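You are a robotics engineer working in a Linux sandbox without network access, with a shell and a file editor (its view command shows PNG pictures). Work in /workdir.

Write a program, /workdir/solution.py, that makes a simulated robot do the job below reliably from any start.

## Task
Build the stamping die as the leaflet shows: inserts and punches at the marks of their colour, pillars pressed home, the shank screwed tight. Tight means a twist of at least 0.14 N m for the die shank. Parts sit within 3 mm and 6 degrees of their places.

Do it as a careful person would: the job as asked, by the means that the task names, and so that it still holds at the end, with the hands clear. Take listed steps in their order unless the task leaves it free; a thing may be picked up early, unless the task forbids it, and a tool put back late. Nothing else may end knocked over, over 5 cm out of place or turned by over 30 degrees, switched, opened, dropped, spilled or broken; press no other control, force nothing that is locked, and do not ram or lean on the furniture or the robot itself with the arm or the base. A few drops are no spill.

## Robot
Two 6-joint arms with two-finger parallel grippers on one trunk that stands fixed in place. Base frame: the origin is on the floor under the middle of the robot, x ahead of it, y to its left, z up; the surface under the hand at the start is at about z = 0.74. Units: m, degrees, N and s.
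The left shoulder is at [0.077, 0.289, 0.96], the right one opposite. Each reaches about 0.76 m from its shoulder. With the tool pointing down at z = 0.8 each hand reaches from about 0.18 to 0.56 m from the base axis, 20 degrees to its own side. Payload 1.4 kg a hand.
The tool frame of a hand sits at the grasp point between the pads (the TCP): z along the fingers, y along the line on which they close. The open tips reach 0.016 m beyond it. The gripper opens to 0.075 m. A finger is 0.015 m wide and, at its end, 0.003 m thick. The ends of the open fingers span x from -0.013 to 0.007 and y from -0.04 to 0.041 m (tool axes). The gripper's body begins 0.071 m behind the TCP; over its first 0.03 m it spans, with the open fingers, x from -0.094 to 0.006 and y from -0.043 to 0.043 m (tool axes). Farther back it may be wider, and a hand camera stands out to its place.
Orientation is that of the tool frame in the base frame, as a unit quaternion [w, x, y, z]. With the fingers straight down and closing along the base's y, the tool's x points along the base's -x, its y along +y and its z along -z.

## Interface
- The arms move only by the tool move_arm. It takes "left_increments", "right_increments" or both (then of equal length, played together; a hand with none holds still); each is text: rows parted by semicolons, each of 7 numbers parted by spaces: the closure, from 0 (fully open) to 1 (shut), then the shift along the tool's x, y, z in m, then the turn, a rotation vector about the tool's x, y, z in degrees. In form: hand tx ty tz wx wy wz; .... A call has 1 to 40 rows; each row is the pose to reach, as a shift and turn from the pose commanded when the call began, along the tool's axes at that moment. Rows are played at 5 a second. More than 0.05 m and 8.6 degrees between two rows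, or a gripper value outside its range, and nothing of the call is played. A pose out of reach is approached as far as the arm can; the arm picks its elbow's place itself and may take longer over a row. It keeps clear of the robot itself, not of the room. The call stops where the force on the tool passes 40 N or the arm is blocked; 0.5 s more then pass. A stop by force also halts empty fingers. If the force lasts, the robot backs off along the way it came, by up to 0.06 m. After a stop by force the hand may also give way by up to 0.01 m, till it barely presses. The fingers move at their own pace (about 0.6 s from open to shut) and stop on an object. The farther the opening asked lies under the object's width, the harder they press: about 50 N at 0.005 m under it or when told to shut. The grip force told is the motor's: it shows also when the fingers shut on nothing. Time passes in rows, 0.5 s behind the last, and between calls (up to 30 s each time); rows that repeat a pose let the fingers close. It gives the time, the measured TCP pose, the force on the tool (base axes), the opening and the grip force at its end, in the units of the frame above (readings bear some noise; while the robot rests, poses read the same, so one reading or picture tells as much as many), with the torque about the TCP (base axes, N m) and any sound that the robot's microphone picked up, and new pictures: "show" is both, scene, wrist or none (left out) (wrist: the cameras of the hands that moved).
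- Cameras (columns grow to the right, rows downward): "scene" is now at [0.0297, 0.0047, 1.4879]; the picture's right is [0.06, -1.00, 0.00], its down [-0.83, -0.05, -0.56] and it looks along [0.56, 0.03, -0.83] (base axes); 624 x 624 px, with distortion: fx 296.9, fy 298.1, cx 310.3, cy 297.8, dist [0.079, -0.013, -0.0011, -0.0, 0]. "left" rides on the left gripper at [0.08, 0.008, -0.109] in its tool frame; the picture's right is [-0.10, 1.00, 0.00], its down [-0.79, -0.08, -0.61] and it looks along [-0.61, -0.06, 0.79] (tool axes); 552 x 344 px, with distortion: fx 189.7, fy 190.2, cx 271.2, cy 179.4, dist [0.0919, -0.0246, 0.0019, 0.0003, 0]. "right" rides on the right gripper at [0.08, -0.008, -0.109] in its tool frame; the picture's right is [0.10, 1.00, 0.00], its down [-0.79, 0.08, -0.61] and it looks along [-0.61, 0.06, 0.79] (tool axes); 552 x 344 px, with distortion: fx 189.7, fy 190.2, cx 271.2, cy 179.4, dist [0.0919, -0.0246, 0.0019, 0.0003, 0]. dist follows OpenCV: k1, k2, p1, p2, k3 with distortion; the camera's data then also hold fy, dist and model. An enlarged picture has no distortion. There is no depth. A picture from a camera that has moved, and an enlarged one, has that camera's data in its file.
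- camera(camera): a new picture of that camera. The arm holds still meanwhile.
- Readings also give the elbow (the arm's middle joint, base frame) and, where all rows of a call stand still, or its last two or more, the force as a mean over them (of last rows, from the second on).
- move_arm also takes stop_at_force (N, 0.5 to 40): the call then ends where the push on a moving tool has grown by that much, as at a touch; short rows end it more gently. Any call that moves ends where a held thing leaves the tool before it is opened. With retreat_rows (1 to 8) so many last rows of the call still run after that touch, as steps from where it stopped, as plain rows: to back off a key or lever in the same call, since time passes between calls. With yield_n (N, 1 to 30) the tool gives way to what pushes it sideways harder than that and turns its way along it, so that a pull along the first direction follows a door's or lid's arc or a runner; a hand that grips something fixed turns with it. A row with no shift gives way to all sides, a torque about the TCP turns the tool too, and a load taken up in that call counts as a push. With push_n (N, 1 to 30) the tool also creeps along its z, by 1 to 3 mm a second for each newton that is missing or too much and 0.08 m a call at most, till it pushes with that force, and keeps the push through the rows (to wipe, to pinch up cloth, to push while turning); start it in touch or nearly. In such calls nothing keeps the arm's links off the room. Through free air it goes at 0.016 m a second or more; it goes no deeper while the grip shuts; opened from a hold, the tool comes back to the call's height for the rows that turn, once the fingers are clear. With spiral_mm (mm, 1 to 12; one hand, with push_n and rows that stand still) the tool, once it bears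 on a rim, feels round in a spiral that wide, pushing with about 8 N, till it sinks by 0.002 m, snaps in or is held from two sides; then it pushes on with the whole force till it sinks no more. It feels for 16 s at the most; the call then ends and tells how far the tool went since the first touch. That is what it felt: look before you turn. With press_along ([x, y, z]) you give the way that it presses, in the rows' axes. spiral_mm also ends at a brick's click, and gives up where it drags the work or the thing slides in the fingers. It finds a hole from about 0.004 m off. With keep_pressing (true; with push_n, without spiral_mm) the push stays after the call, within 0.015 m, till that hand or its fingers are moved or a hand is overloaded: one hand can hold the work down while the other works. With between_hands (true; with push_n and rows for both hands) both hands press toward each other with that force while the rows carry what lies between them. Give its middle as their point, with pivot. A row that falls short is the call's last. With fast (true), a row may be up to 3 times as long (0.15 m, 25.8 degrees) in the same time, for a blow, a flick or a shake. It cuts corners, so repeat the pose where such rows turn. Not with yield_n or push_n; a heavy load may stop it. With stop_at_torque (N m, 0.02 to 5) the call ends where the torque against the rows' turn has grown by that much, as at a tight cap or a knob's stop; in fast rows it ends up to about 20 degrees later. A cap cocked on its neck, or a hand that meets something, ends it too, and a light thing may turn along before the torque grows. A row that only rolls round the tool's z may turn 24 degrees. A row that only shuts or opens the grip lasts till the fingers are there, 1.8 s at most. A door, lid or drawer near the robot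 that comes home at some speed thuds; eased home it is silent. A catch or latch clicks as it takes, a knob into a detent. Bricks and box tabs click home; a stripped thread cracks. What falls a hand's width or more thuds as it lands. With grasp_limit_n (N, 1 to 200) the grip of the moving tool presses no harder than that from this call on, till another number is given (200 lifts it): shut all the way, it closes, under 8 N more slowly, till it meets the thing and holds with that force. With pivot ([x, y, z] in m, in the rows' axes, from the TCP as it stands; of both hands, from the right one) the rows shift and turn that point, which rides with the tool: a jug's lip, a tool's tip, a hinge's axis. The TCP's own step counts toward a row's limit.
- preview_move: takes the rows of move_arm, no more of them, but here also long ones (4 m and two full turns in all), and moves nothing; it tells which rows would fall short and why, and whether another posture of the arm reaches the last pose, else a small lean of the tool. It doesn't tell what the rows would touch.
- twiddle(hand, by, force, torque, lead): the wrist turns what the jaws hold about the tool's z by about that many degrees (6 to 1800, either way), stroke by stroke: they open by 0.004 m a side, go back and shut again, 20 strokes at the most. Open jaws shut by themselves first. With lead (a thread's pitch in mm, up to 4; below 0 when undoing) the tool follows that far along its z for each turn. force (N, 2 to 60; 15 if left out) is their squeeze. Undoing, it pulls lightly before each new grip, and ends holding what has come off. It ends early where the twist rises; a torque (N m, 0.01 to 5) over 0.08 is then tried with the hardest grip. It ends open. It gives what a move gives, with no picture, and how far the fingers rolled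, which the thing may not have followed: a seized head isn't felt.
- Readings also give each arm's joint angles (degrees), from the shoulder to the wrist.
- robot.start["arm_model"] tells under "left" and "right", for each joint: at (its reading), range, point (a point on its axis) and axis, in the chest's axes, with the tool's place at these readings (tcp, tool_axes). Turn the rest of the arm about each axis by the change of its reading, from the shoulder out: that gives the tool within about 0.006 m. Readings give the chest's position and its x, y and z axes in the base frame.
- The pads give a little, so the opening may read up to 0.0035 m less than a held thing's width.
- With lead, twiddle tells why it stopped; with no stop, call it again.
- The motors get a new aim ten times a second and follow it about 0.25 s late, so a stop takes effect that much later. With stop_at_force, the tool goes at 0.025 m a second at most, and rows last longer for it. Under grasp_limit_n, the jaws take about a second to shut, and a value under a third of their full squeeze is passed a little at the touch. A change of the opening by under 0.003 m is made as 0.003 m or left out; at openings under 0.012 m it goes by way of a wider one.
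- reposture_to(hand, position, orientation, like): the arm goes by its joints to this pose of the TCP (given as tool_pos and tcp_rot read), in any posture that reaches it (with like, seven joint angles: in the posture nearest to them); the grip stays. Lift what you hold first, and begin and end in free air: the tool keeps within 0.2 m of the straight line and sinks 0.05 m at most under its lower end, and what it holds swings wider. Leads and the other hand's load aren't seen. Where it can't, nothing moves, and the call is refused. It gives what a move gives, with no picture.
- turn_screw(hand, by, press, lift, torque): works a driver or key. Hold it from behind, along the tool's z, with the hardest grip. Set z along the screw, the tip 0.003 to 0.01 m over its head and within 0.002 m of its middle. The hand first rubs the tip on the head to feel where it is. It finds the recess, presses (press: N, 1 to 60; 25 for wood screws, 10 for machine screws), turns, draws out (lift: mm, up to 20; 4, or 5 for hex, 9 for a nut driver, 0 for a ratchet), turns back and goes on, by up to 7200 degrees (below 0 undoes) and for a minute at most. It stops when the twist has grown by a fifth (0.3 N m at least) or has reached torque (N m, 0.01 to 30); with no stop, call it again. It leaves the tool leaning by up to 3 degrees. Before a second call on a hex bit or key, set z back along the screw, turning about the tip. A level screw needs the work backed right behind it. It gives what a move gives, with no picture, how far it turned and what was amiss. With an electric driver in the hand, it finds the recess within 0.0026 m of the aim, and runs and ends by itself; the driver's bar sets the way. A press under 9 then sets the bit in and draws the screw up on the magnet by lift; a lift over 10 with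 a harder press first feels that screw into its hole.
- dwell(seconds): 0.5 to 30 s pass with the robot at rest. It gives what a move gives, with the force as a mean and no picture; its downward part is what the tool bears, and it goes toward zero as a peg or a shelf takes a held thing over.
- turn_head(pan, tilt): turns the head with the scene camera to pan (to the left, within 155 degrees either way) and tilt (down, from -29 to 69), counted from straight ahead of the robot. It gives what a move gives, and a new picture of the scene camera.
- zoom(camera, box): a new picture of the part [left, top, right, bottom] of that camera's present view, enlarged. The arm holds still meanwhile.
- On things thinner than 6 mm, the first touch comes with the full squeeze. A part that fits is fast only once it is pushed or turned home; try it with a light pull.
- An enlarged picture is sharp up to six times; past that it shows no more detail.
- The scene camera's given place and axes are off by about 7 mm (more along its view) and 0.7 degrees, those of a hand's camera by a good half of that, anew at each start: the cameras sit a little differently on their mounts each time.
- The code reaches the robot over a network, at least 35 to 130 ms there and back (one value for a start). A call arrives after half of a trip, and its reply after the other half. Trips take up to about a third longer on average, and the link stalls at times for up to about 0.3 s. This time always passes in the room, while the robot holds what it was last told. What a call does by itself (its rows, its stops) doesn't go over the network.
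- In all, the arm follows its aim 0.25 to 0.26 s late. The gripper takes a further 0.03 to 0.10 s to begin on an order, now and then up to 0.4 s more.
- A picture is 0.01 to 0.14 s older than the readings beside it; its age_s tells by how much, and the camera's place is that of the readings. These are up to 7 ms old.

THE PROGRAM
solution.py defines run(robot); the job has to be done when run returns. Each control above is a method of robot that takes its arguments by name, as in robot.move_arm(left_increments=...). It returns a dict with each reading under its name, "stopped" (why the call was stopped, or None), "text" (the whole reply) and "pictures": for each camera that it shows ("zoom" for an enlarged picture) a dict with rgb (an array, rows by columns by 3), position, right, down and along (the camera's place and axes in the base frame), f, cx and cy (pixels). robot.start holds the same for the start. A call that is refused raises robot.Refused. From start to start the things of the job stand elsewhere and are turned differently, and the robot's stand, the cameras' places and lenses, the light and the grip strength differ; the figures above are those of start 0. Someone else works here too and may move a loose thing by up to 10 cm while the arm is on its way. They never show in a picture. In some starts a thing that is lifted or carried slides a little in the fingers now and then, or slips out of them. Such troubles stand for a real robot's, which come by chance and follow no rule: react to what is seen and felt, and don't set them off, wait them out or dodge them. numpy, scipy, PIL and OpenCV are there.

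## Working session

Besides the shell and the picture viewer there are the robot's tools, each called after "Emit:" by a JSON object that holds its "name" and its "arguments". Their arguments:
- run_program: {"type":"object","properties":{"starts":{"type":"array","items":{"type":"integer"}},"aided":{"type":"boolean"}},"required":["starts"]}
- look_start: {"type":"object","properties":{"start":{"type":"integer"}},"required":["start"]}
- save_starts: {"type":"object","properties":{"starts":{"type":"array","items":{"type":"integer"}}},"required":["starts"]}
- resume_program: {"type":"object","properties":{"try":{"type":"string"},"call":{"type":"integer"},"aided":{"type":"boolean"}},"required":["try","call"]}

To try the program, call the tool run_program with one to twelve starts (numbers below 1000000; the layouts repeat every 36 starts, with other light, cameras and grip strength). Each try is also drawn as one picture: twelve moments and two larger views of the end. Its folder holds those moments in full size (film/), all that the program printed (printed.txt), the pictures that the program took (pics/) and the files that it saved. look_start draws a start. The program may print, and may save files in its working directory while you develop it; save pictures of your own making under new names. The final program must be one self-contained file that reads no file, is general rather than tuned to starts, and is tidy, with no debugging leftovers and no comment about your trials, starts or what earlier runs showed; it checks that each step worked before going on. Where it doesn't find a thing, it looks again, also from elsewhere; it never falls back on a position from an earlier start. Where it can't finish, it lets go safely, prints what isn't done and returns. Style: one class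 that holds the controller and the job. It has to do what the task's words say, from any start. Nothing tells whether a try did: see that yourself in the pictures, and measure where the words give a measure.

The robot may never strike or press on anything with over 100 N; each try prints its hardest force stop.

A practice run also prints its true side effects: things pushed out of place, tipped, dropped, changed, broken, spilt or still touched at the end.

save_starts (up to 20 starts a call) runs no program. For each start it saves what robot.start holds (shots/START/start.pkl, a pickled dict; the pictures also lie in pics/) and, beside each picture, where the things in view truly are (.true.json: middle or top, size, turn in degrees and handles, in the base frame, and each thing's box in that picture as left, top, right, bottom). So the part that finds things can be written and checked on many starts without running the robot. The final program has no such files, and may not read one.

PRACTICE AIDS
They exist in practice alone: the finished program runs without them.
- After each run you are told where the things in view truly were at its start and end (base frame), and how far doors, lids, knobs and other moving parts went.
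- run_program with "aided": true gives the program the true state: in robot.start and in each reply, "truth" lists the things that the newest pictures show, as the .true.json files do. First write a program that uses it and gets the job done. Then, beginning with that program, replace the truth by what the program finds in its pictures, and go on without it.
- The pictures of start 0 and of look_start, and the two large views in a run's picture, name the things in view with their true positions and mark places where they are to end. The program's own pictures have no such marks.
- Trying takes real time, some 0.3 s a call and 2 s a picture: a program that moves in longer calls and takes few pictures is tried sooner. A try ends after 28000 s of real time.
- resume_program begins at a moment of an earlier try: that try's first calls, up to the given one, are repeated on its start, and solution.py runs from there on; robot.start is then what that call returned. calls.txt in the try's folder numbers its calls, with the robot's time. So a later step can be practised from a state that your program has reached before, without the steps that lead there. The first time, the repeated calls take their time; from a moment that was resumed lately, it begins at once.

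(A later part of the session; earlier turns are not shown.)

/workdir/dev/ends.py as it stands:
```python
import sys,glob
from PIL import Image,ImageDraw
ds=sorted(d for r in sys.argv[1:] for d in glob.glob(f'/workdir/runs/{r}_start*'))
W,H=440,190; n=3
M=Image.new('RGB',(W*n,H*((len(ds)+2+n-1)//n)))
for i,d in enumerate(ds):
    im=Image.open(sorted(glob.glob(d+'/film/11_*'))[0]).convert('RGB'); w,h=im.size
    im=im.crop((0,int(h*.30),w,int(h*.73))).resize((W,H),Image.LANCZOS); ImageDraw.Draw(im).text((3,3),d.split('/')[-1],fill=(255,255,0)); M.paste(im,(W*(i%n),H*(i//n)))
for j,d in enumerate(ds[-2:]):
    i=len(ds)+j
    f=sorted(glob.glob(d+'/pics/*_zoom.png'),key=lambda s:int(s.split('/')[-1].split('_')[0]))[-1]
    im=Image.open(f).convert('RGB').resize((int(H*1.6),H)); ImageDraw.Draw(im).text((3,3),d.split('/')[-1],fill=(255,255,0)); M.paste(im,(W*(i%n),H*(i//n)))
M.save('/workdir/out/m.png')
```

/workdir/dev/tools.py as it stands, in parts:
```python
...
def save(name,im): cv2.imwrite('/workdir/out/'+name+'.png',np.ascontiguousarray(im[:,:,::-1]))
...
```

View /workdir/out/m.png

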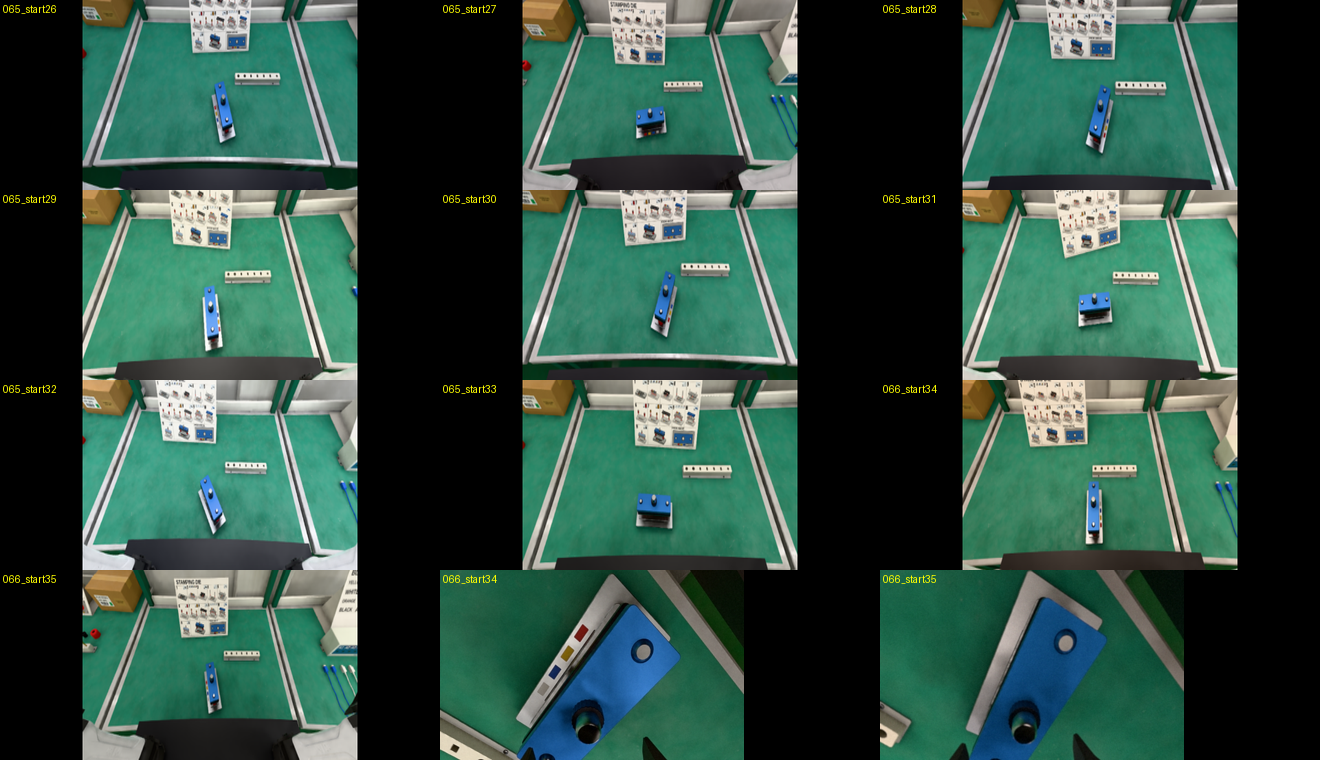

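Emit:
{"name": "run_program", "arguments": {"starts": [62,63,64,65,66,67,68,69]}}

```text
start 62: the program ran to its end; ended at 1315 s after 766 calls; force stops 0; side effects: none; picture: runs/067_start62/film.png
truly, at the start (base frame, m): die shoe middle [0.51, 0.071, 0.752], turned -164.0 degrees; strip guide middle [0.479, 0.519, 0.754], turned 144.0 degrees; die spring middle [0.468, -0.124, 0.756], turned -7.0 degrees; bronze bush middle [0.401, -0.322, 0.751], turned -161.0 degrees; strip guide middle [0.668, 0.405, 0.754], turned -75.0 degrees; die spring middle [0.423, -0.441, 0.756], turned -24.0 degrees; bronze bush middle [0.604, -0.056, 0.751], turned 28.0 degrees; pilot insert middle [0.408, -0.19, 0.752], turned 156.0 degrees; pilot punch middle [0.54, -0.282, 0.778], turned -90.0 degrees; slot insert middle [0.345, -0.1, 0.752], turned -89.0 degrees; slot punch middle [0.54, -0.199, 0.779], turned -90.0 degrees; form insert middle [0.307, -0.253, 0.752], turned 42.0 degrees; form punch middle [0.54, -0.324, 0.778], turned -90.0 degrees; parting insert middle [0.376, -0.251, 0.752], turned 22.0 degrees; parting punch middle [0.54, -0.24, 0.778], turned -90.0 degrees; stripper plate middle [0.337, 0.128, 0.745], turned 86.0 degrees
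truly, at the end (base frame, m): die shoe middle [0.368, -0.006, 0.752], turned -164.0 degrees; strip guide middle [0.374, -0.028, 0.762], turned -165.0 degrees; die spring middle [0.432, 0.012, 0.802], turned -2.0 degrees; bronze bush middle [0.305, -0.024, 0.829], turned -117.0 degrees; strip guide middle [0.362, 0.014, 0.762], turned 16.0 degrees; die spring middle [0.305, -0.024, 0.802], turned 39.0 degrees; bronze bush middle [0.432, 0.011, 0.829], turned 39.0 degrees; pilot insert middle [0.406, 0.004, 0.76], turned -164.0 degrees; pilot punch middle [0.406, 0.003, 0.81], turned 16.0 degrees; slot insert middle [0.381, -0.003, 0.76], turned -164.0 degrees; slot punch middle [0.38, -0.004, 0.81], turned -165.0 degrees; form insert middle [0.356, -0.01, 0.76], turned 16.0 degrees; form punch middle [0.355, -0.011, 0.81], turned 15.0 degrees; parting insert middle [0.33, -0.017, 0.76], turned 16.0 degrees; parting punch middle [0.33, -0.018, 0.81], turned 16.0 degrees; stripper plate middle [0.368, -0.007, 0.781], turned -164.0 degrees
Trouble: the fingers missed the yellow insert.
Trouble: stopped in row 6 (right hand): the held thing left the tool; the commanded pose is now the measured one.
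The die is built.

start 63: the program ran to its end; ended at 1309 s after 716 calls; force stops 0; side effects: none; picture: runs/067_start63/film.png
truly, at the start (base frame, m): die shoe middle [0.268, 0.197, 0.752], turned -84.0 degrees; strip guide middle [0.521, 0.372, 0.754], turned -161.0 degrees; die spring middle [0.554, 0.054, 0.756], turned -170.0 degrees; bronze bush middle [0.62, -0.127, 0.751], turned 124.0 degrees; strip guide middle [0.572, 0.246, 0.754], turned -86.0 degrees; die spring middle [0.334, -0.022, 0.756], turned -44.0 degrees; bronze bush middle [0.403, 0.003, 0.751], turned 110.0 degrees; pilot insert middle [0.252, -0.151, 0.752], turned -98.0 degrees; pilot punch middle [0.49, -0.232, 0.778], turned -90.0 degrees; slot insert middle [0.389, 0.054, 0.752], turned -48.0 degrees; slot punch middle [0.49, -0.149, 0.779], turned -90.0 degrees; form insert middle [0.371, -0.192, 0.752], turned 88.0 degrees; form punch middle [0.49, -0.274, 0.778], turned -90.0 degrees; parting insert middle [0.268, -0.068, 0.752], turned -34.0 degrees; parting punch middle [0.49, -0.19, 0.778], turned -90.0 degrees; stripper plate middle [0.427, 0.191, 0.745], turned 128.0 degrees
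truly, at the end (base frame, m): die shoe middle [0.3, 0.05, 0.752], turned -83.0 degrees; strip guide middle [0.322, 0.053, 0.762], turned 97.0 degrees; die spring middle [0.307, -0.016, 0.802], turned 166.0 degrees; strip guide middle [0.278, 0.047, 0.762], turned 97.0 degrees; die spring middle [0.292, 0.116, 0.802], turned 10.0 degrees; bronze bush middle [0.292, 0.115, 0.829], turned 104.0 degrees; pilot insert middle [0.295, 0.089, 0.76], turned -84.0 degrees; pilot punch middle [0.295, 0.088, 0.81], turned -84.0 degrees; slot insert middle [0.298, 0.063, 0.76], turned -84.0 degrees; slot punch middle [0.298, 0.062, 0.81], turned -83.0 degrees; form insert middle [0.301, 0.037, 0.76], turned 97.0 degrees; form punch middle [0.3, 0.036, 0.81], turned -84.0 degrees; parting insert middle [0.304, 0.012, 0.76], turned 97.0 degrees; parting punch middle [0.303, 0.01, 0.81], turned -84.0 degrees; stripper plate middle [0.299, 0.05, 0.781], turned 96.0 degrees; punch plate middle [0.299, 0.049, 0.827], turned -83.0 degrees
Trouble: stopped in row 4 (right hand): the held thing left the tool; the commanded pose is now the measured one.
The die is built.

start 64: the program ran to its end; ended at 1255 s after 697 calls; force stops 0; side effects: none; picture: runs/067_start64/film.png
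truly, at the start (base frame, m): die shoe middle [0.481, 0.0, 0.752], turned -20.0 degrees; strip guide middle [0.508, 0.494, 0.754], turned 15.0 degrees; die spring middle [0.391, 0.188, 0.756], turned 156.0 degrees; bronze bush middle [0.327, -0.223, 0.751], turned -35.0 degrees; strip guide middle [0.519, 0.194, 0.754], turned -167.0 degrees; die spring middle [0.227, 0.041, 0.756], turned 151.0 degrees; bronze bush middle [0.641, -0.196, 0.751], turned 50.0 degrees; pilot insert middle [0.302, -0.284, 0.752], turned -64.0 degrees; pilot punch middle [0.49, -0.282, 0.778], turned -90.0 degrees; slot insert middle [0.315, -0.041, 0.752], turned -33.0 degrees; slot punch middle [0.49, -0.199, 0.779], turned -90.0 degrees; form insert middle [0.367, -0.322, 0.752], turned 117.0 degrees; form punch middle [0.49, -0.324, 0.778], turned -90.0 degrees; parting insert middle [0.235, -0.116, 0.752], turned 142.0 degrees; parting punch middle [0.49, -0.24, 0.778], turned -90.0 degrees; stripper plate middle [0.242, 0.274, 0.745], turned 86.0 degrees
truly, at the end (base frame, m): die shoe middle [0.348, -0.003, 0.752], turned -19.0 degrees; strip guide middle [0.354, 0.018, 0.762], turned -19.0 degrees; die spring middle [0.409, -0.024, 0.802], turned 126.0 degrees; bronze bush middle [0.285, 0.018, 0.829], turned -2.0 degrees; die spring middle [0.285, 0.019, 0.802], turned 167.0 degrees; pilot insert middle [0.31, 0.009, 0.76], turned -19.0 degrees; pilot punch middle [0.31, 0.01, 0.81], turned 161.0 degrees; slot insert middle [0.335, 0.001, 0.76], turned -20.0 degrees; slot punch middle [0.335, 0.002, 0.81], turned 161.0 degrees; form insert middle [0.36, -0.008, 0.76], turned 161.0 degrees; form punch middle [0.36, -0.007, 0.81], turned -19.0 degrees; parting insert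 middle [0.385, -0.016, 0.76], turned 161.0 degrees; parting punch middle [0.384, -0.015, 0.81], turned 161.0 degrees; stripper plate middle [0.348, -0.003, 0.781], turned -19.0 degrees; punch plate middle [0.347, -0.003, 0.827], turned 161.0 degrees; top plate middle [0.348, -0.003, 0.851], turned 161.0 degrees
The die is built.

start 65: the program ran to its end; ended at 1306 s after 746 calls; force stops 0; side effects: none; picture: runs/067_start65/film.png
truly, at the start (base frame, m): die shoe middle [0.36, 0.101, 0.752], turned 9.0 degrees; strip guide middle [0.587, 0.517, 0.754], turned -98.0 degrees; die spring middle [0.24, 0.251, 0.756], turned 82.0 degrees; bronze bush middle [0.3, -0.117, 0.751], turned 104.0 degrees; strip guide middle [0.558, 0.391, 0.754], turned 116.0 degrees; die spring middle [0.319, -0.417, 0.756], turned -139.0 degrees; bronze bush middle [0.414, -0.275, 0.751], turned 10.0 degrees; pilot insert middle [0.421, -0.196, 0.752], turned -15.0 degrees; pilot punch middle [0.49, -0.232, 0.778], turned -90.0 degrees; slot insert middle [0.264, -0.035, 0.752], turned 128.0 degrees; slot punch middle [0.49, -0.149, 0.779], turned -90.0 degrees; form insert middle [0.33, -0.287, 0.752], turned 85.0 degrees; form punch middle [0.49, -0.274, 0.778], turned -90.0 degrees; parting insert middle [0.426, -0.028, 0.752], turned -61.0 degrees; parting punch middle [0.49, -0.19, 0.778], turned -90.0 degrees; stripper plate middle [0.232, 0.37, 0.745], turned -107.0 degrees
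truly, at the end (base frame, m): die shoe middle [0.308, 0.042, 0.752], turned 9.0 degrees; strip guide middle [0.304, 0.063, 0.762], turned -171.0 degrees; die spring middle [0.242, 0.031, 0.802], turned 53.0 degrees; bronze bush middle [0.243, 0.031, 0.829], turned 127.0 degrees; strip guide middle [0.311, 0.019, 0.762], turned 9.0 degrees; bronze bush middle [0.373, 0.052, 0.829], turned 61.0 degrees; pilot insert middle [0.269, 0.036, 0.76], turned 9.0 degrees; pilot punch middle [0.269, 0.035, 0.81], turned -171.0 degrees; slot insert middle [0.295, 0.039, 0.76], turned -170.0 degrees; slot punch middle [0.295, 0.039, 0.81], turned -171.0 degrees; form insert middle [0.321, 0.043, 0.76], turned 10.0 degrees; form punch middle [0.321, 0.043, 0.81], turned -171.0 degrees; parting insert middle [0.346, 0.048, 0.76], turned -171.0 degrees; parting punch middle [0.347, 0.047, 0.81], turned -171.0 degrees; stripper plate middle [0.308, 0.041, 0.781], turned 9.0 degrees; punch plate middle [0.308, 0.041, 0.827], turned -171.0 degrees
The die is built.

start 66: the program ran to its end; ended at 1349 s after 760 calls; force stops 0; side effects: none; picture: runs/067_start66/film.png
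truly, at the start (base frame, m): die shoe middle [0.485, 0.078, 0.752], turned -20.0 degrees; die spring middle [0.61, -0.102, 0.756], turned -11.0 degrees; bronze bush middle [0.323, -0.203, 0.751], turned 58.0 degrees; strip guide middle [0.298, 0.133, 0.754], turned 163.0 degrees; die spring middle [0.42, -0.462, 0.756], turned 2.0 degrees; bronze bush middle [0.293, -0.017, 0.751], turned 20.0 degrees; pilot insert middle [0.349, -0.307, 0.752], turned 73.0 degrees; pilot punch middle [0.54, -0.332, 0.778], turned -90.0 degrees; slot insert middle [0.501, -0.051, 0.752], turned -113.0 degrees; slot punch middle [0.54, -0.249, 0.779], turned -90.0 degrees; form insert middle [0.41, -0.32, 0.752], turned -118.0 degrees; form punch middle [0.54, -0.374, 0.778], turned -90.0 degrees; parting insert middle [0.459, -0.252, 0.752], turned -135.0 degrees; parting punch middle [0.54, -0.29, 0.778], turned -90.0 degrees; stripper plate middle [0.299, 0.33, 0.745], turned -108.0 degrees; punch plate middle [0.414, 0.306, 0.745], turned -96.0 degrees
truly, at the end (base frame, m): die shoe middle [0.375, -0.034, 0.752], turned -21.0 degrees; die spring middle [0.313, -0.01, 0.802], turned -14.0 degrees; bronze bush middle [0.437, -0.057, 0.829], turned 64.0 degrees; strip guide middle [0.367, -0.054, 0.762], turned 159.0 degrees; die spring middle [0.436, -0.057, 0.802], turned 55.0 degrees; bronze bush middle [0.314, -0.01, 0.829], turned 14.0 degrees; pilot insert middle [0.338, -0.019, 0.76], turned -20.0 degrees; pilot punch middle [0.338, -0.019, 0.81], turned -21.0 degrees; slot insert middle [0.362, -0.029, 0.76], turned 159.0 degrees; slot punch middle [0.363, -0.029, 0.81], turned -20.0 degrees; form insert middle [0.387, -0.038, 0.76], turned 160.0 degrees; form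 punch middle [0.387, -0.038, 0.81], turned -21.0 degrees; parting insert middle [0.412, -0.048, 0.76], turned 160.0 degrees; parting punch middle [0.412, -0.047, 0.81], turned -21.0 degrees; stripper plate middle [0.375, -0.033, 0.781], turned 159.0 degrees; punch plate middle [0.375, -0.034, 0.827], turned 159.0 degrees
The die is built.

start 67: the program ran to its end; ended at 1329 s after 759 calls; force stops 0; side effects: none; picture: runs/067_start67/film.png
truly, at the start (base frame, m): die shoe middle [0.33, 0.123, 0.752], turned 96.0 degrees; strip guide middle [0.462, 0.171, 0.754], turned 124.0 degrees; die spring middle [0.238, 0.074, 0.756], turned 120.0 degrees; bronze bush middle [0.45, -0.428, 0.751], turned -116.0 degrees; strip guide middle [0.633, 0.384, 0.754], turned -118.0 degrees; die spring middle [0.51, 0.049, 0.756], turned -30.0 degrees; bronze bush middle [0.289, -0.27, 0.751], turned -156.0 degrees; pilot insert middle [0.378, -0.14, 0.752], turned 152.0 degrees; pilot punch middle [0.49, -0.282, 0.778], turned -90.0 degrees; slot insert middle [0.363, -0.045, 0.752], turned 159.0 degrees; slot punch middle [0.49, -0.199, 0.779], turned -90.0 degrees; form insert middle [0.264, -0.174, 0.752], turned -31.0 degrees; form punch middle [0.49, -0.324, 0.778], turned -90.0 degrees; parting insert middle [0.341, -0.189, 0.752], turned 47.0 degrees; parting punch middle [0.49, -0.24, 0.778], turned -90.0 degrees; stripper plate middle [0.263, 0.355, 0.745], turned 88.0 degrees
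truly, at the end (base frame, m): die shoe middle [0.331, 0.027, 0.752], turned 96.0 degrees; strip guide middle [0.353, 0.03, 0.762], turned 96.0 degrees; die spring middle [0.339, -0.038, 0.802], turned 95.0 degrees; bronze bush middle [0.325, 0.093, 0.829], turned -38.0 degrees; strip guide middle [0.309, 0.024, 0.762], turned 96.0 degrees; die spring middle [0.324, 0.093, 0.802], turned 57.0 degrees; bronze bush middle [0.339, -0.038, 0.829], turned -139.0 degrees; pilot insert middle [0.335, -0.011, 0.76], turned -84.0 degrees; pilot punch middle [0.335, -0.012, 0.81], turned -84.0 degrees; slot insert middle [0.333, 0.014, 0.76], turned 95.0 degrees; slot punch middle [0.333, 0.014, 0.81], turned -84.0 degrees; form insert middle [0.33, 0.04, 0.76], turned 96.0 degrees; form punch middle [0.33, 0.04, 0.81], turned 96.0 degrees; parting insert middle [0.327, 0.066, 0.76], turned 96.0 degrees; parting punch middle [0.327, 0.066, 0.81], turned -83.0 degrees; stripper plate middle [0.331, 0.027, 0.781], turned -84.0 degrees
Trouble: stopped in row 7 (left hand): the held thing left the tool; the commanded pose is now the measured one.
Trouble: stopped in row 4 (left hand): the held thing left the tool; the commanded pose is now the measured one.
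The die is built.

start 68: the program ran to its end; ended at 1269 s after 745 calls; force stops 0; side effects: none; picture: runs/067_start68/film.png
truly, at the start (base frame, m): die shoe middle [0.329, 0.092, 0.752], turned 33.0 degrees; strip guide middle [0.526, 0.55, 0.754], turned -54.0 degrees; die spring middle [0.328, 0.252, 0.756], turned 123.0 degrees; bronze bush middle [0.595, -0.236, 0.751], turned 48.0 degrees; strip guide middle [0.48, 0.186, 0.754], turned -90.0 degrees; die spring middle [0.291, -0.394, 0.756], turned 131.0 degrees; bronze bush middle [0.656, -0.152, 0.751], turned -159.0 degrees; pilot insert middle [0.224, -0.114, 0.752], turned -143.0 degrees; pilot punch middle [0.49, -0.232, 0.778], turned -90.0 degrees; slot insert middle [0.349, -0.107, 0.752], turned 136.0 degrees; slot punch middle [0.49, -0.149, 0.779], turned -90.0 degrees; form insert middle [0.386, -0.239, 0.752], turned 4.0 degrees; form punch middle [0.49, -0.274, 0.778], turned -90.0 degrees; parting insert middle [0.278, -0.064, 0.752], turned 62.0 degrees; parting punch middle [0.49, -0.19, 0.778], turned -90.0 degrees; stripper plate middle [0.243, 0.407, 0.745], turned 114.0 degrees
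truly, at the end (base frame, m): die shoe middle [0.304, 0.049, 0.752], turned 34.0 degrees; strip guide middle [0.292, 0.067, 0.762], turned -146.0 degrees; die spring middle [0.249, 0.012, 0.802], turned 77.0 degrees; bronze bush middle [0.358, 0.086, 0.829], turned 93.0 degrees; strip guide middle [0.316, 0.03, 0.762], turned 34.0 degrees; pilot insert middle [0.271, 0.027, 0.76], turned -146.0 degrees; pilot punch middle [0.271, 0.028, 0.81], turned -147.0 degrees; slot insert middle [0.293, 0.041, 0.76], turned -146.0 degrees; slot punch middle [0.293, 0.042, 0.81], turned -147.0 degrees; form insert middle [0.315, 0.056, 0.76], turned 34.0 degrees; form punch middle [0.315, 0.056, 0.81], turned -147.0 degrees; parting insert middle [0.336, 0.071, 0.76], turned 34.0 degrees; parting punch middle [0.336, 0.07, 0.81], turned -147.0 degrees; stripper plate middle [0.304, 0.049, 0.781], turned -146.0 degrees; punch plate middle [0.303, 0.049, 0.827], turned -146.0 degrees; top plate middle [0.304, 0.049, 0.851], turned -147.0 degrees
The die is built.

start 69: the program ran to its end; ended at 1266 s after 712 calls; force stops 0; side effects: none; picture: runs/067_start69/film.png
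truly, at the start (base frame, m): die shoe middle [0.323, 0.047, 0.752], turned 87.0 degrees; strip guide middle [0.618, 0.319, 0.754], turned -120.0 degrees; die spring middle [0.269, -0.272, 0.756], turned -70.0 degrees; bronze bush middle [0.249, -0.404, 0.751], turned 63.0 degrees; strip guide middle [0.484, 0.427, 0.754], turned -160.0 degrees; die spring middle [0.497, -0.5, 0.756], turned 6.0 degrees; bronze bush middle [0.35, -0.437, 0.751], turned 6.0 degrees; pilot insert middle [0.398, -0.332, 0.752], turned 77.0 degrees; pilot punch middle [0.49, -0.332, 0.778], turned -90.0 degrees; slot insert middle [0.337, -0.182, 0.752], turned -116.0 degrees; slot punch middle [0.49, -0.249, 0.779], turned -90.0 degrees; form insert middle [0.327, -0.266, 0.752], turned -124.0 degrees; form punch middle [0.49, -0.374, 0.778], turned -90.0 degrees; parting insert middle [0.408, -0.157, 0.752], turned 142.0 degrees; parting punch middle [0.49, -0.29, 0.778], turned -90.0 degrees; stripper plate middle [0.255, 0.334, 0.745], turned -110.0 degrees
truly, at the end (base frame, m): die shoe middle [0.313, 0.033, 0.752], turned 87.0 degrees; die spring middle [0.309, -0.033, 0.802], turned -43.0 degrees; strip guide middle [0.291, 0.034, 0.762], turned 87.0 degrees; die spring middle [0.315, 0.098, 0.802], turned 86.0 degrees; pilot insert middle [0.311, -0.006, 0.76], turned 87.0 degrees; pilot punch middle [0.311, -0.007, 0.81], turned 87.0 degrees; slot insert middle [0.313, 0.02, 0.76], turned -93.0 degrees; slot punch middle [0.312, 0.019, 0.81], turned -93.0 degrees; form insert middle [0.314, 0.046, 0.76], turned -93.0 degrees; form punch middle [0.313, 0.045, 0.81], turned 87.0 degrees; parting insert middle [0.314, 0.072, 0.76], turned -93.0 degrees; parting punch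 middle [0.314, 0.071, 0.81], turned -93.0 degrees; stripper plate middle [0.313, 0.032, 0.781], turned 87.0 degrees; punch plate middle [0.312, 0.033, 0.827], turned 87.0 degrees; top plate middle [0.313, 0.033, 0.851], turned 87.0 degrees; guide pillar middle [0.31, -0.033, 0.806], turned -92.0 degrees
The die is built.
```

```bash
cd /workdir; python3 dev/ends.py 067
```

```text
(no output)
```

View /workdir/out/m.png

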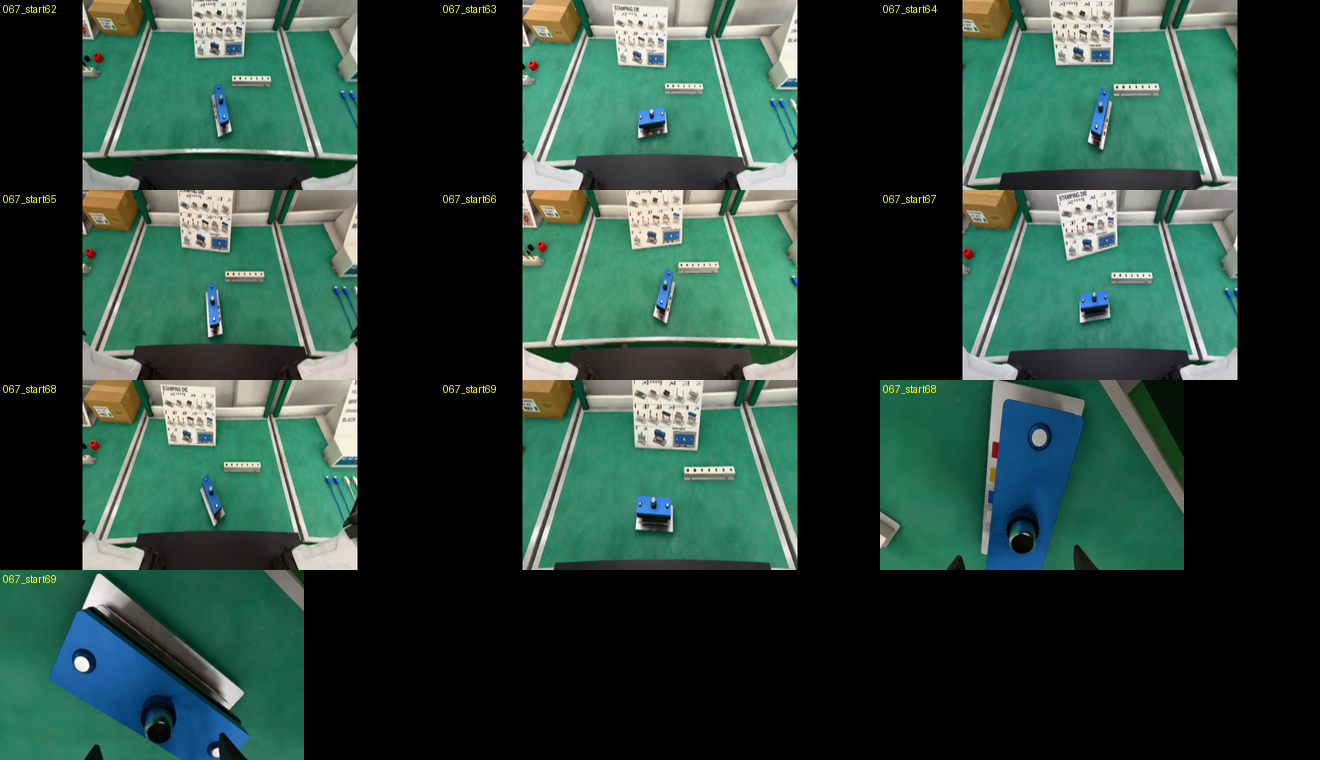

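Emit:
{"name": "run_program", "arguments": {"starts": [216,218,219,221,223,226,228,231]}}

```text
start 216: the program ran to its end; ended at 1359 s after 757 calls; force stops 0; side effects: none; picture: runs/068_start216/film.png
truly, at the start (base frame, m): die shoe middle [0.366, 0.093, 0.752], turned -148.0 degrees; strip guide middle [0.702, 0.436, 0.754], turned 39.0 degrees; die spring middle [0.634, -0.172, 0.756], turned -119.0 degrees; bronze bush middle [0.427, -0.047, 0.751], turned 161.0 degrees; strip guide middle [0.591, 0.126, 0.754], turned 46.0 degrees; die spring middle [0.408, -0.101, 0.756], turned 20.0 degrees; bronze bush middle [0.653, -0.251, 0.751], turned -141.0 degrees; pilot insert middle [0.343, -0.253, 0.752], turned 129.0 degrees; pilot punch middle [0.54, -0.282, 0.778], turned -90.0 degrees; slot insert middle [0.582, -0.015, 0.752], turned 54.0 degrees; slot punch middle [0.54, -0.199, 0.779], turned -90.0 degrees; form insert middle [0.407, -0.179, 0.752], turned 7.0 degrees; form punch middle [0.54, -0.324, 0.778], turned -90.0 degrees; parting insert middle [0.352, -0.135, 0.752], turned -119.0 degrees; parting punch middle [0.54, -0.24, 0.778], turned -90.0 degrees; stripper plate middle [0.302, 0.34, 0.745], turned -85.0 degrees
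truly, at the end (base frame, m): die shoe middle [0.343, 0.013, 0.752], turned -148.0 degrees; strip guide middle [0.354, -0.006, 0.762], turned 32.0 degrees; bronze bush middle [0.399, 0.047, 0.829], turned 168.0 degrees; strip guide middle [0.331, 0.031, 0.762], turned -148.0 degrees; die spring middle [0.399, 0.047, 0.802], turned 38.0 degrees; bronze bush middle [0.287, -0.023, 0.829], turned -93.0 degrees; pilot insert middle [0.376, 0.033, 0.76], turned -148.0 degrees; pilot punch middle [0.376, 0.033, 0.81], turned -148.0 degrees; slot insert middle [0.353, 0.02, 0.76], turned 32.0 degrees; slot punch middle [0.354, 0.019, 0.81], turned -148.0 degrees; form insert middle [0.331, 0.006, 0.76], turned 32.0 degrees; form punch middle [0.332, 0.006, 0.81], turned 32.0 degrees; parting insert middle [0.31, -0.008, 0.76], turned -148.0 degrees; parting punch middle [0.31, -0.008, 0.81], turned 32.0 degrees; stripper plate middle [0.343, 0.013, 0.781], turned -148.0 degrees; punch plate middle [0.343, 0.012, 0.827], turned -148.0 degrees
The die is built.

start 218: the program ran to its end; ended at 1257 s after 724 calls; force stops 0; side effects: none; picture: runs/068_start218/film.png
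truly, at the start (base frame, m): die shoe middle [0.394, -0.091, 0.752], turned -152.0 degrees; strip guide middle [0.367, 0.328, 0.754], turned 21.0 degrees; die spring middle [0.212, -0.097, 0.756], turned 116.0 degrees; bronze bush middle [0.534, -0.489, 0.751], turned -148.0 degrees; strip guide middle [0.517, 0.379, 0.754], turned 35.0 degrees; die spring middle [0.186, -0.377, 0.756], turned 72.0 degrees; bronze bush middle [0.361, -0.235, 0.751], turned -85.0 degrees; pilot insert middle [0.29, -0.342, 0.752], turned 110.0 degrees; pilot punch middle [0.44, -0.382, 0.778], turned -90.0 degrees; slot insert middle [0.174, -0.193, 0.752], turned -74.0 degrees; slot punch middle [0.44, -0.299, 0.779], turned -90.0 degrees; form insert middle [0.291, -0.29, 0.752], turned -144.0 degrees; form punch middle [0.44, -0.424, 0.778], turned -90.0 degrees; parting insert middle [0.236, -0.314, 0.752], turned 97.0 degrees; parting punch middle [0.44, -0.34, 0.778], turned -90.0 degrees; stripper plate middle [0.214, 0.161, 0.745], turned 72.0 degrees
truly, at the end (base frame, m): die shoe middle [0.35, -0.045, 0.752], turned -153.0 degrees; strip guide middle [0.341, -0.025, 0.762], turned 27.0 degrees; die spring middle [0.409, -0.014, 0.802], turned -67.0 degrees; bronze bush middle [0.291, -0.074, 0.829], turned 180.0 degrees; strip guide middle [0.36, -0.065, 0.762], turned 27.0 degrees; die spring middle [0.291, -0.075, 0.802], turned 168.0 degrees; bronze bush middle [0.409, -0.014, 0.829], turned -67.0 degrees; pilot insert middle [0.385, -0.027, 0.76], turned -153.0 degrees; pilot punch middle [0.385, -0.026, 0.81], turned 27.0 degrees; slot insert middle [0.362, -0.038, 0.76], turned -153.0 degrees; slot punch middle [0.362, -0.039, 0.81], turned -153.0 degrees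; form insert middle [0.338, -0.05, 0.76], turned -153.0 degrees; form punch middle [0.339, -0.05, 0.81], turned 26.0 degrees; parting insert middle [0.315, -0.062, 0.76], turned -153.0 degrees; parting punch middle [0.316, -0.062, 0.81], turned 26.0 degrees; stripper plate middle [0.351, -0.044, 0.781], turned 27.0 degrees
The die is built.

start 219: the program ran to its end; ended at 1673 s after 926 calls; force stops 0; side effects: none; picture: runs/068_start219/film.png
truly, at the start (base frame, m): die shoe middle [0.454, -0.01, 0.752], turned -83.0 degrees; strip guide middle [0.446, 0.175, 0.754], turned 155.0 degrees; die spring middle [0.626, -0.225, 0.756], turned 119.0 degrees; bronze bush middle [0.622, -0.336, 0.751], turned 124.0 degrees; strip guide middle [0.582, 0.358, 0.754], turned 50.0 degrees; die spring middle [0.277, -0.053, 0.756], turned 137.0 degrees; bronze bush middle [0.236, -0.373, 0.751], turned -6.0 degrees; pilot insert middle [0.268, -0.186, 0.752], turned 170.0 degrees; pilot punch middle [0.49, -0.332, 0.778], turned -90.0 degrees; slot insert middle [0.385, -0.161, 0.752], turned -89.0 degrees; slot punch middle [0.49, -0.249, 0.779], turned -90.0 degrees; form insert middle [0.287, -0.31, 0.752], turned 125.0 degrees; form punch middle [0.49, -0.374, 0.778], turned -90.0 degrees; parting insert middle [0.423, -0.223, 0.752], turned 49.0 degrees; parting punch middle [0.49, -0.29, 0.778], turned -90.0 degrees; stripper plate middle [0.296, 0.107, 0.745], turned -64.0 degrees
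truly, at the end (base frame, m): die shoe middle [0.366, 0.001, 0.752], turned -83.0 degrees; strip guide middle [0.344, -0.002, 0.762], turned 97.0 degrees; die spring middle [0.373, -0.064, 0.802], turned 158.0 degrees; bronze bush middle [0.373, -0.064, 0.829], turned 164.0 degrees; strip guide middle [0.388, 0.005, 0.762], turned -83.0 degrees; stripper plate middle [0.366, 0.001, 0.781], turned -83.0 degrees; punch plate middle [0.365, 0.002, 0.827], turned -83.0 degrees; top plate middle [0.366, 0.001, 0.851], turned -83.0 degrees; guide pillar middle [0.358, 0.067, 0.806], turned -83.0 degrees; guide pillar middle [0.374, -0.064, 0.806], turned -67.0 degrees; die shank middle [0.366, 0.001, 0.871], turned 37.0 degrees
Trouble: stopped in row 10 (right hand): the held thing left the tool; the commanded pose is now the measured one.
Trouble: stopped in row 7 (right hand): the held thing left the tool; the commanded pose is now the measured one.
Trouble: there is no free way to a pose.
Trouble: the grey insert is not where it was.
Trouble: the guide is not at its seat.
Trouble: stopped in row 12 (right hand): the held thing left the tool; the commanded pose is now the measured one.
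Trouble: stopped in row 9 (right hand): the held thing left the tool; the commanded pose is now the measured one.
Trouble: the holder is not where it was.
Trouble: stopped in row 24 (left hand): the held thing left the tool; the commanded pose is now the measured one.
The die is built.

start 221: the program ran to its end; ended at 1332 s after 736 calls; force stops 0; side effects: none; picture: runs/068_start221/film.png
truly, at the start (base frame, m): die shoe middle [0.284, 0.072, 0.752], turned 92.0 degrees; strip guide middle [0.527, 0.334, 0.754], turned -126.0 degrees; die spring middle [0.391, -0.103, 0.756], turned -97.0 degrees; bronze bush middle [0.458, -0.074, 0.751], turned 30.0 degrees; strip guide middle [0.538, 0.483, 0.754], turned 20.0 degrees; die spring middle [0.534, -0.482, 0.756], turned -9.0 degrees; bronze bush middle [0.257, -0.387, 0.751], turned 125.0 degrees; pilot insert middle [0.305, -0.273, 0.752], turned -78.0 degrees; pilot punch middle [0.49, -0.332, 0.778], turned -90.0 degrees; slot insert middle [0.303, -0.078, 0.752], turned 166.0 degrees; slot punch middle [0.49, -0.249, 0.779], turned -90.0 degrees; form insert middle [0.567, -0.332, 0.752], turned -148.0 degrees; form punch middle [0.49, -0.374, 0.778], turned -90.0 degrees; parting insert middle [0.354, -0.241, 0.752], turned 121.0 degrees; parting punch middle [0.49, -0.29, 0.778], turned -90.0 degrees; stripper plate middle [0.286, 0.322, 0.745], turned 96.0 degrees
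truly, at the end (base frame, m): die shoe middle [0.289, 0.066, 0.752], turned 92.0 degrees; strip guide middle [0.311, 0.066, 0.762], turned 92.0 degrees; die spring middle [0.291, 0.0, 0.802], turned -108.0 degrees; bronze bush middle [0.292, -0.001, 0.829], turned 73.0 degrees; strip guide middle [0.267, 0.065, 0.762], turned -88.0 degrees; die spring middle [0.287, 0.131, 0.802], turned 73.0 degrees; pilot insert middle [0.29, 0.027, 0.76], turned 93.0 degrees; pilot punch middle [0.29, 0.026, 0.81], turned 92.0 degrees; slot insert middle [0.29, 0.052, 0.76], turned 92.0 degrees; slot punch middle [0.29, 0.052, 0.81], turned -87.0 degrees; form insert middle [0.289, 0.078, 0.76], turned -88.0 degrees; form punch middle [0.288, 0.078, 0.81], turned 92.0 degrees; parting insert middle [0.288, 0.105, 0.76], turned -88.0 degrees; parting punch middle [0.287, 0.104, 0.81], turned 92.0 degrees; stripper plate middle [0.289, 0.065, 0.781], turned 92.0 degrees; punch plate middle [0.289, 0.065, 0.827], turned -88.0 degrees
Trouble: the fingers missed the yellow insert.
The die is built.

start 223: the program ran to its end; ended at 1405 s after 773 calls; force stops 0; side effects: none; picture: runs/068_start223/film.png
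truly, at the start (base frame, m): die shoe middle [0.319, 0.215, 0.752], turned -49.0 degrees; strip guide middle [0.498, 0.561, 0.754], turned -124.0 degrees; die spring middle [0.332, -0.081, 0.756], turned -116.0 degrees; bronze bush middle [0.465, 0.237, 0.751], turned 89.0 degrees; strip guide middle [0.519, 0.263, 0.754], turned 86.0 degrees; die spring middle [0.263, 0.039, 0.756], turned 179.0 degrees; bronze bush middle [0.246, -0.067, 0.751], turned -58.0 degrees; pilot insert middle [0.331, -0.137, 0.752], turned -13.0 degrees; pilot punch middle [0.49, -0.132, 0.778], turned -90.0 degrees; slot insert middle [0.43, 0.018, 0.752], turned 83.0 degrees; slot punch middle [0.49, -0.049, 0.779], turned -90.0 degrees; form insert middle [0.435, -0.205, 0.752], turned -34.0 degrees; form punch middle [0.49, -0.174, 0.778], turned -90.0 degrees; parting insert middle [0.348, 0.012, 0.752], turned 116.0 degrees; parting punch middle [0.49, -0.09, 0.778], turned -90.0 degrees; stripper plate middle [0.312, 0.493, 0.745], turned -82.0 degrees
truly, at the end (base frame, m): die shoe middle [0.3, 0.047, 0.752], turned -50.0 degrees; strip guide middle [0.317, 0.062, 0.762], turned 130.0 degrees; die spring middle [0.258, 0.098, 0.802], turned -78.0 degrees; bronze bush middle [0.343, -0.003, 0.829], turned 41.0 degrees; strip guide middle [0.284, 0.033, 0.762], turned -50.0 degrees; die spring middle [0.342, -0.003, 0.802], turned -174.0 degrees; bronze bush middle [0.258, 0.098, 0.829], turned -21.0 degrees; pilot insert middle [0.275, 0.077, 0.76], turned 130.0 degrees; pilot punch middle [0.275, 0.077, 0.81], turned -50.0 degrees; slot insert middle [0.292, 0.057, 0.76], turned 129.0 degrees; slot punch middle [0.291, 0.057, 0.81], turned -50.0 degrees; form insert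 middle [0.308, 0.037, 0.76], turned 129.0 degrees; form punch middle [0.309, 0.037, 0.81], turned -50.0 degrees; parting insert middle [0.326, 0.018, 0.76], turned -50.0 degrees; parting punch middle [0.325, 0.017, 0.81], turned -51.0 degrees; stripper plate middle [0.3, 0.047, 0.781], turned 130.0 degrees
Trouble: stopped in row 6 (left hand): the held thing left the tool; the commanded pose is now the measured one.
The die is built.

start 226: the program ran to its end; ended at 1381 s after 779 calls; force stops 0; side effects: none; picture: runs/068_start226/film.png
truly, at the start (base frame, m): die shoe middle [0.333, 0.19, 0.752], turned 90.0 degrees; strip guide middle [0.579, 0.373, 0.754], turned -100.0 degrees; die spring middle [0.558, 0.143, 0.756], turned -74.0 degrees; bronze bush middle [0.333, 0.033, 0.751], turned 74.0 degrees; strip guide middle [0.518, 0.266, 0.754], turned -40.0 degrees; die spring middle [0.601, 0.024, 0.756], turned -65.0 degrees; bronze bush middle [0.568, 0.074, 0.751], turned -73.0 degrees; pilot insert middle [0.316, -0.072, 0.752], turned 85.0 degrees; pilot punch middle [0.49, -0.132, 0.778], turned -90.0 degrees; slot insert middle [0.422, 0.124, 0.752], turned 11.0 degrees; slot punch middle [0.49, -0.049, 0.779], turned -90.0 degrees; form insert middle [0.38, -0.116, 0.752], turned -131.0 degrees; form punch middle [0.49, -0.174, 0.778], turned -90.0 degrees; parting insert middle [0.404, -0.004, 0.752], turned -31.0 degrees; parting punch middle [0.49, -0.09, 0.778], turned -90.0 degrees; stripper plate middle [0.33, 0.489, 0.745], turned 96.0 degrees
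truly, at the end (base frame, m): die shoe middle [0.283, 0.061, 0.752], turned 90.0 degrees; strip guide middle [0.261, 0.061, 0.762], turned -90.0 degrees; die spring middle [0.283, -0.006, 0.802], turned -123.0 degrees; bronze bush middle [0.283, -0.005, 0.829], turned 87.0 degrees; strip guide middle [0.305, 0.061, 0.762], turned -90.0 degrees; die spring middle [0.283, 0.127, 0.802], turned 12.0 degrees; bronze bush middle [0.283, 0.127, 0.829], turned -84.0 degrees; pilot insert middle [0.283, 0.022, 0.76], turned 90.0 degrees; pilot punch middle [0.284, 0.021, 0.81], turned -90.0 degrees; slot insert middle [0.283, 0.048, 0.76], turned -91.0 degrees; form insert middle [0.283, 0.074, 0.76], turned -90.0 degrees; form punch middle [0.283, 0.074, 0.81], turned -90.0 degrees; parting insert middle [0.283, 0.1, 0.76], turned -89.0 degrees; parting punch middle [0.283, 0.099, 0.81], turned -90.0 degrees; stripper plate middle [0.283, 0.061, 0.781], turned -90.0 degrees; punch plate middle [0.283, 0.06, 0.827], turned 90.0 degrees
Trouble: stopped in row 6 (left hand): the held thing left the tool; the commanded pose is now the measured one.
Trouble: stopped in row 8 (left hand): the held thing left the tool; the commanded pose is now the measured one.
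Trouble: stopped in row 7 (right hand): the held thing left the tool; the commanded pose is now the measured one.
The die is built.

start 228: the program ran to its end; ended at 1278 s after 716 calls; force stops 0; side effects: none; picture: runs/068_start228/film.png
truly, at the start (base frame, m): die shoe middle [0.413, 0.11, 0.752], turned -89.0 degrees; strip guide middle [0.26, 0.232, 0.754], turned -129.0 degrees; die spring middle [0.264, 0.115, 0.756], turned 18.0 degrees; bronze bush middle [0.289, -0.047, 0.751], turned 55.0 degrees; strip guide middle [0.545, 0.322, 0.754], turned -126.0 degrees; die spring middle [0.327, 0.071, 0.756], turned -55.0 degrees; bronze bush middle [0.357, -0.28, 0.751], turned 111.0 degrees; pilot insert middle [0.239, -0.121, 0.752], turned -178.0 degrees; pilot punch middle [0.49, -0.232, 0.778], turned -90.0 degrees; slot insert middle [0.26, 0.024, 0.752], turned 49.0 degrees; slot punch middle [0.49, -0.149, 0.779], turned -90.0 degrees; form insert middle [0.415, -0.285, 0.752], turned 167.0 degrees; form punch middle [0.49, -0.274, 0.778], turned -90.0 degrees; parting insert middle [0.334, -0.128, 0.752], turned -125.0 degrees; parting punch middle [0.49, -0.19, 0.778], turned -90.0 degrees; stripper plate middle [0.234, 0.391, 0.745], turned -104.0 degrees
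truly, at the end (base frame, m): die shoe middle [0.354, 0.016, 0.752], turned -90.0 degrees; strip guide middle [0.332, 0.016, 0.762], turned 90.0 degrees; die spring middle [0.355, 0.083, 0.802], turned 49.0 degrees; bronze bush middle [0.355, 0.082, 0.829], turned 70.0 degrees; die spring middle [0.354, -0.05, 0.802], turned -71.0 degrees; bronze bush middle [0.354, -0.05, 0.829], turned 139.0 degrees; pilot insert middle [0.354, 0.055, 0.76], turned -91.0 degrees; slot insert middle [0.354, 0.029, 0.76], turned 89.0 degrees; slot punch middle [0.354, 0.028, 0.81], turned -91.0 degrees; form insert middle [0.354, 0.003, 0.76], turned -90.0 degrees; form punch middle [0.354, 0.002, 0.81], turned -91.0 degrees; parting insert middle [0.354, -0.023, 0.76], turned -90.0 degrees; parting punch middle [0.354, -0.024, 0.81], turned -91.0 degrees; stripper plate middle [0.354, 0.016, 0.781], turned 90.0 degrees; punch plate middle [0.355, 0.015, 0.827], turned 90.0 degrees; top plate middle [0.354, 0.016, 0.851], turned 89.0 degrees
Trouble: stopped in row 8 (right hand): the held thing left the tool; the commanded pose is now the measured one.
The die is built.

start 231: the program ran to its end; ended at 1257 s after 732 calls; force stops 0; side effects: none; picture: runs/068_start231/film.png
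truly, at the start (base frame, m): die shoe middle [0.491, 0.165, 0.752], turned 173.0 degrees; strip guide middle [0.626, 0.481, 0.754], turned -167.0 degrees; die spring middle [0.573, -0.047, 0.756], turned -122.0 degrees; bronze bush middle [0.395, -0.106, 0.751], turned 148.0 degrees; strip guide middle [0.4, 0.058, 0.754], turned -158.0 degrees; die spring middle [0.339, -0.214, 0.756], turned 106.0 degrees; bronze bush middle [0.654, -0.246, 0.751], turned -17.0 degrees; pilot insert middle [0.332, -0.108, 0.752], turned -100.0 degrees; pilot punch middle [0.54, -0.282, 0.778], turned -90.0 degrees; slot insert middle [0.475, -0.053, 0.752], turned -20.0 degrees; slot punch middle [0.54, -0.199, 0.779], turned -90.0 degrees; form insert middle [0.44, -0.196, 0.752], turned 151.0 degrees; form punch middle [0.54, -0.324, 0.778], turned -90.0 degrees; parting insert middle [0.459, -0.103, 0.752], turned -136.0 degrees; parting punch middle [0.54, -0.24, 0.778], turned -90.0 degrees; stripper plate middle [0.306, 0.373, 0.745], turned -68.0 degrees
truly, at the end (base frame, m): die shoe middle [0.347, 0.007, 0.752], turned 173.0 degrees; strip guide middle [0.345, -0.014, 0.762], turned 173.0 degrees; die spring middle [0.281, 0.015, 0.802], turned -101.0 degrees; bronze bush middle [0.412, 0.0, 0.829], turned 161.0 degrees; strip guide middle [0.35, 0.03, 0.762], turned 173.0 degrees; die spring middle [0.412, -0.001, 0.802], turned 132.0 degrees; pilot insert middle [0.386, 0.003, 0.76], turned 173.0 degrees; pilot punch middle [0.386, 0.002, 0.81], turned 173.0 degrees; form insert middle [0.334, 0.009, 0.76], turned 175.0 degrees; form punch middle [0.334, 0.009, 0.81], turned -7.0 degrees; parting punch middle [0.308, 0.011, 0.81], turned 173.0 degrees; stripper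 plate middle [0.348, 0.007, 0.781], turned -7.0 degrees; punch plate middle [0.347, 0.007, 0.827], turned 173.0 degrees; top plate middle [0.347, 0.007, 0.851], turned -7.0 degrees; guide pillar middle [0.413, 0.0, 0.806], turned -112.0 degrees; guide pillar middle [0.282, 0.015, 0.806], turned -51.0 degrees
The die is built.
```

```bash
cd /workdir; cat > /tmp/m.py <<'EOF'
import glob
from PIL import Image,ImageDraw
d='/workdir/runs/068_start219'
F=sorted(glob.glob(d+'/pics/*_zoom.png'),key=lambda s:int(s.split('/')[-1].split('_')[0]))
F=[f for f in F if Image.open(f).size[0]!=Image.open(f).size[1]]
print(len(F))
import numpy as np
idx=np.linspace(len(F)*0.36,len(F)-1,16).astype(int)
W,H=330,206;n=4
M=Image.new('RGB',(W*n,H*4))
for i,k in enumerate(idx):
    im=Image.open(F[k]).convert('RGB').resize((W,H)); ImageDraw.Draw(im).text((3,3),F[k].split('/')[-1],fill=(255,255,0)); M.paste(im,(W*(i%n),H*(i//n)))
M.save('/workdir/out/m2.png')
EOF
python3 /tmp/m.py; python3 dev/ends.py 068
```

```text
105
```

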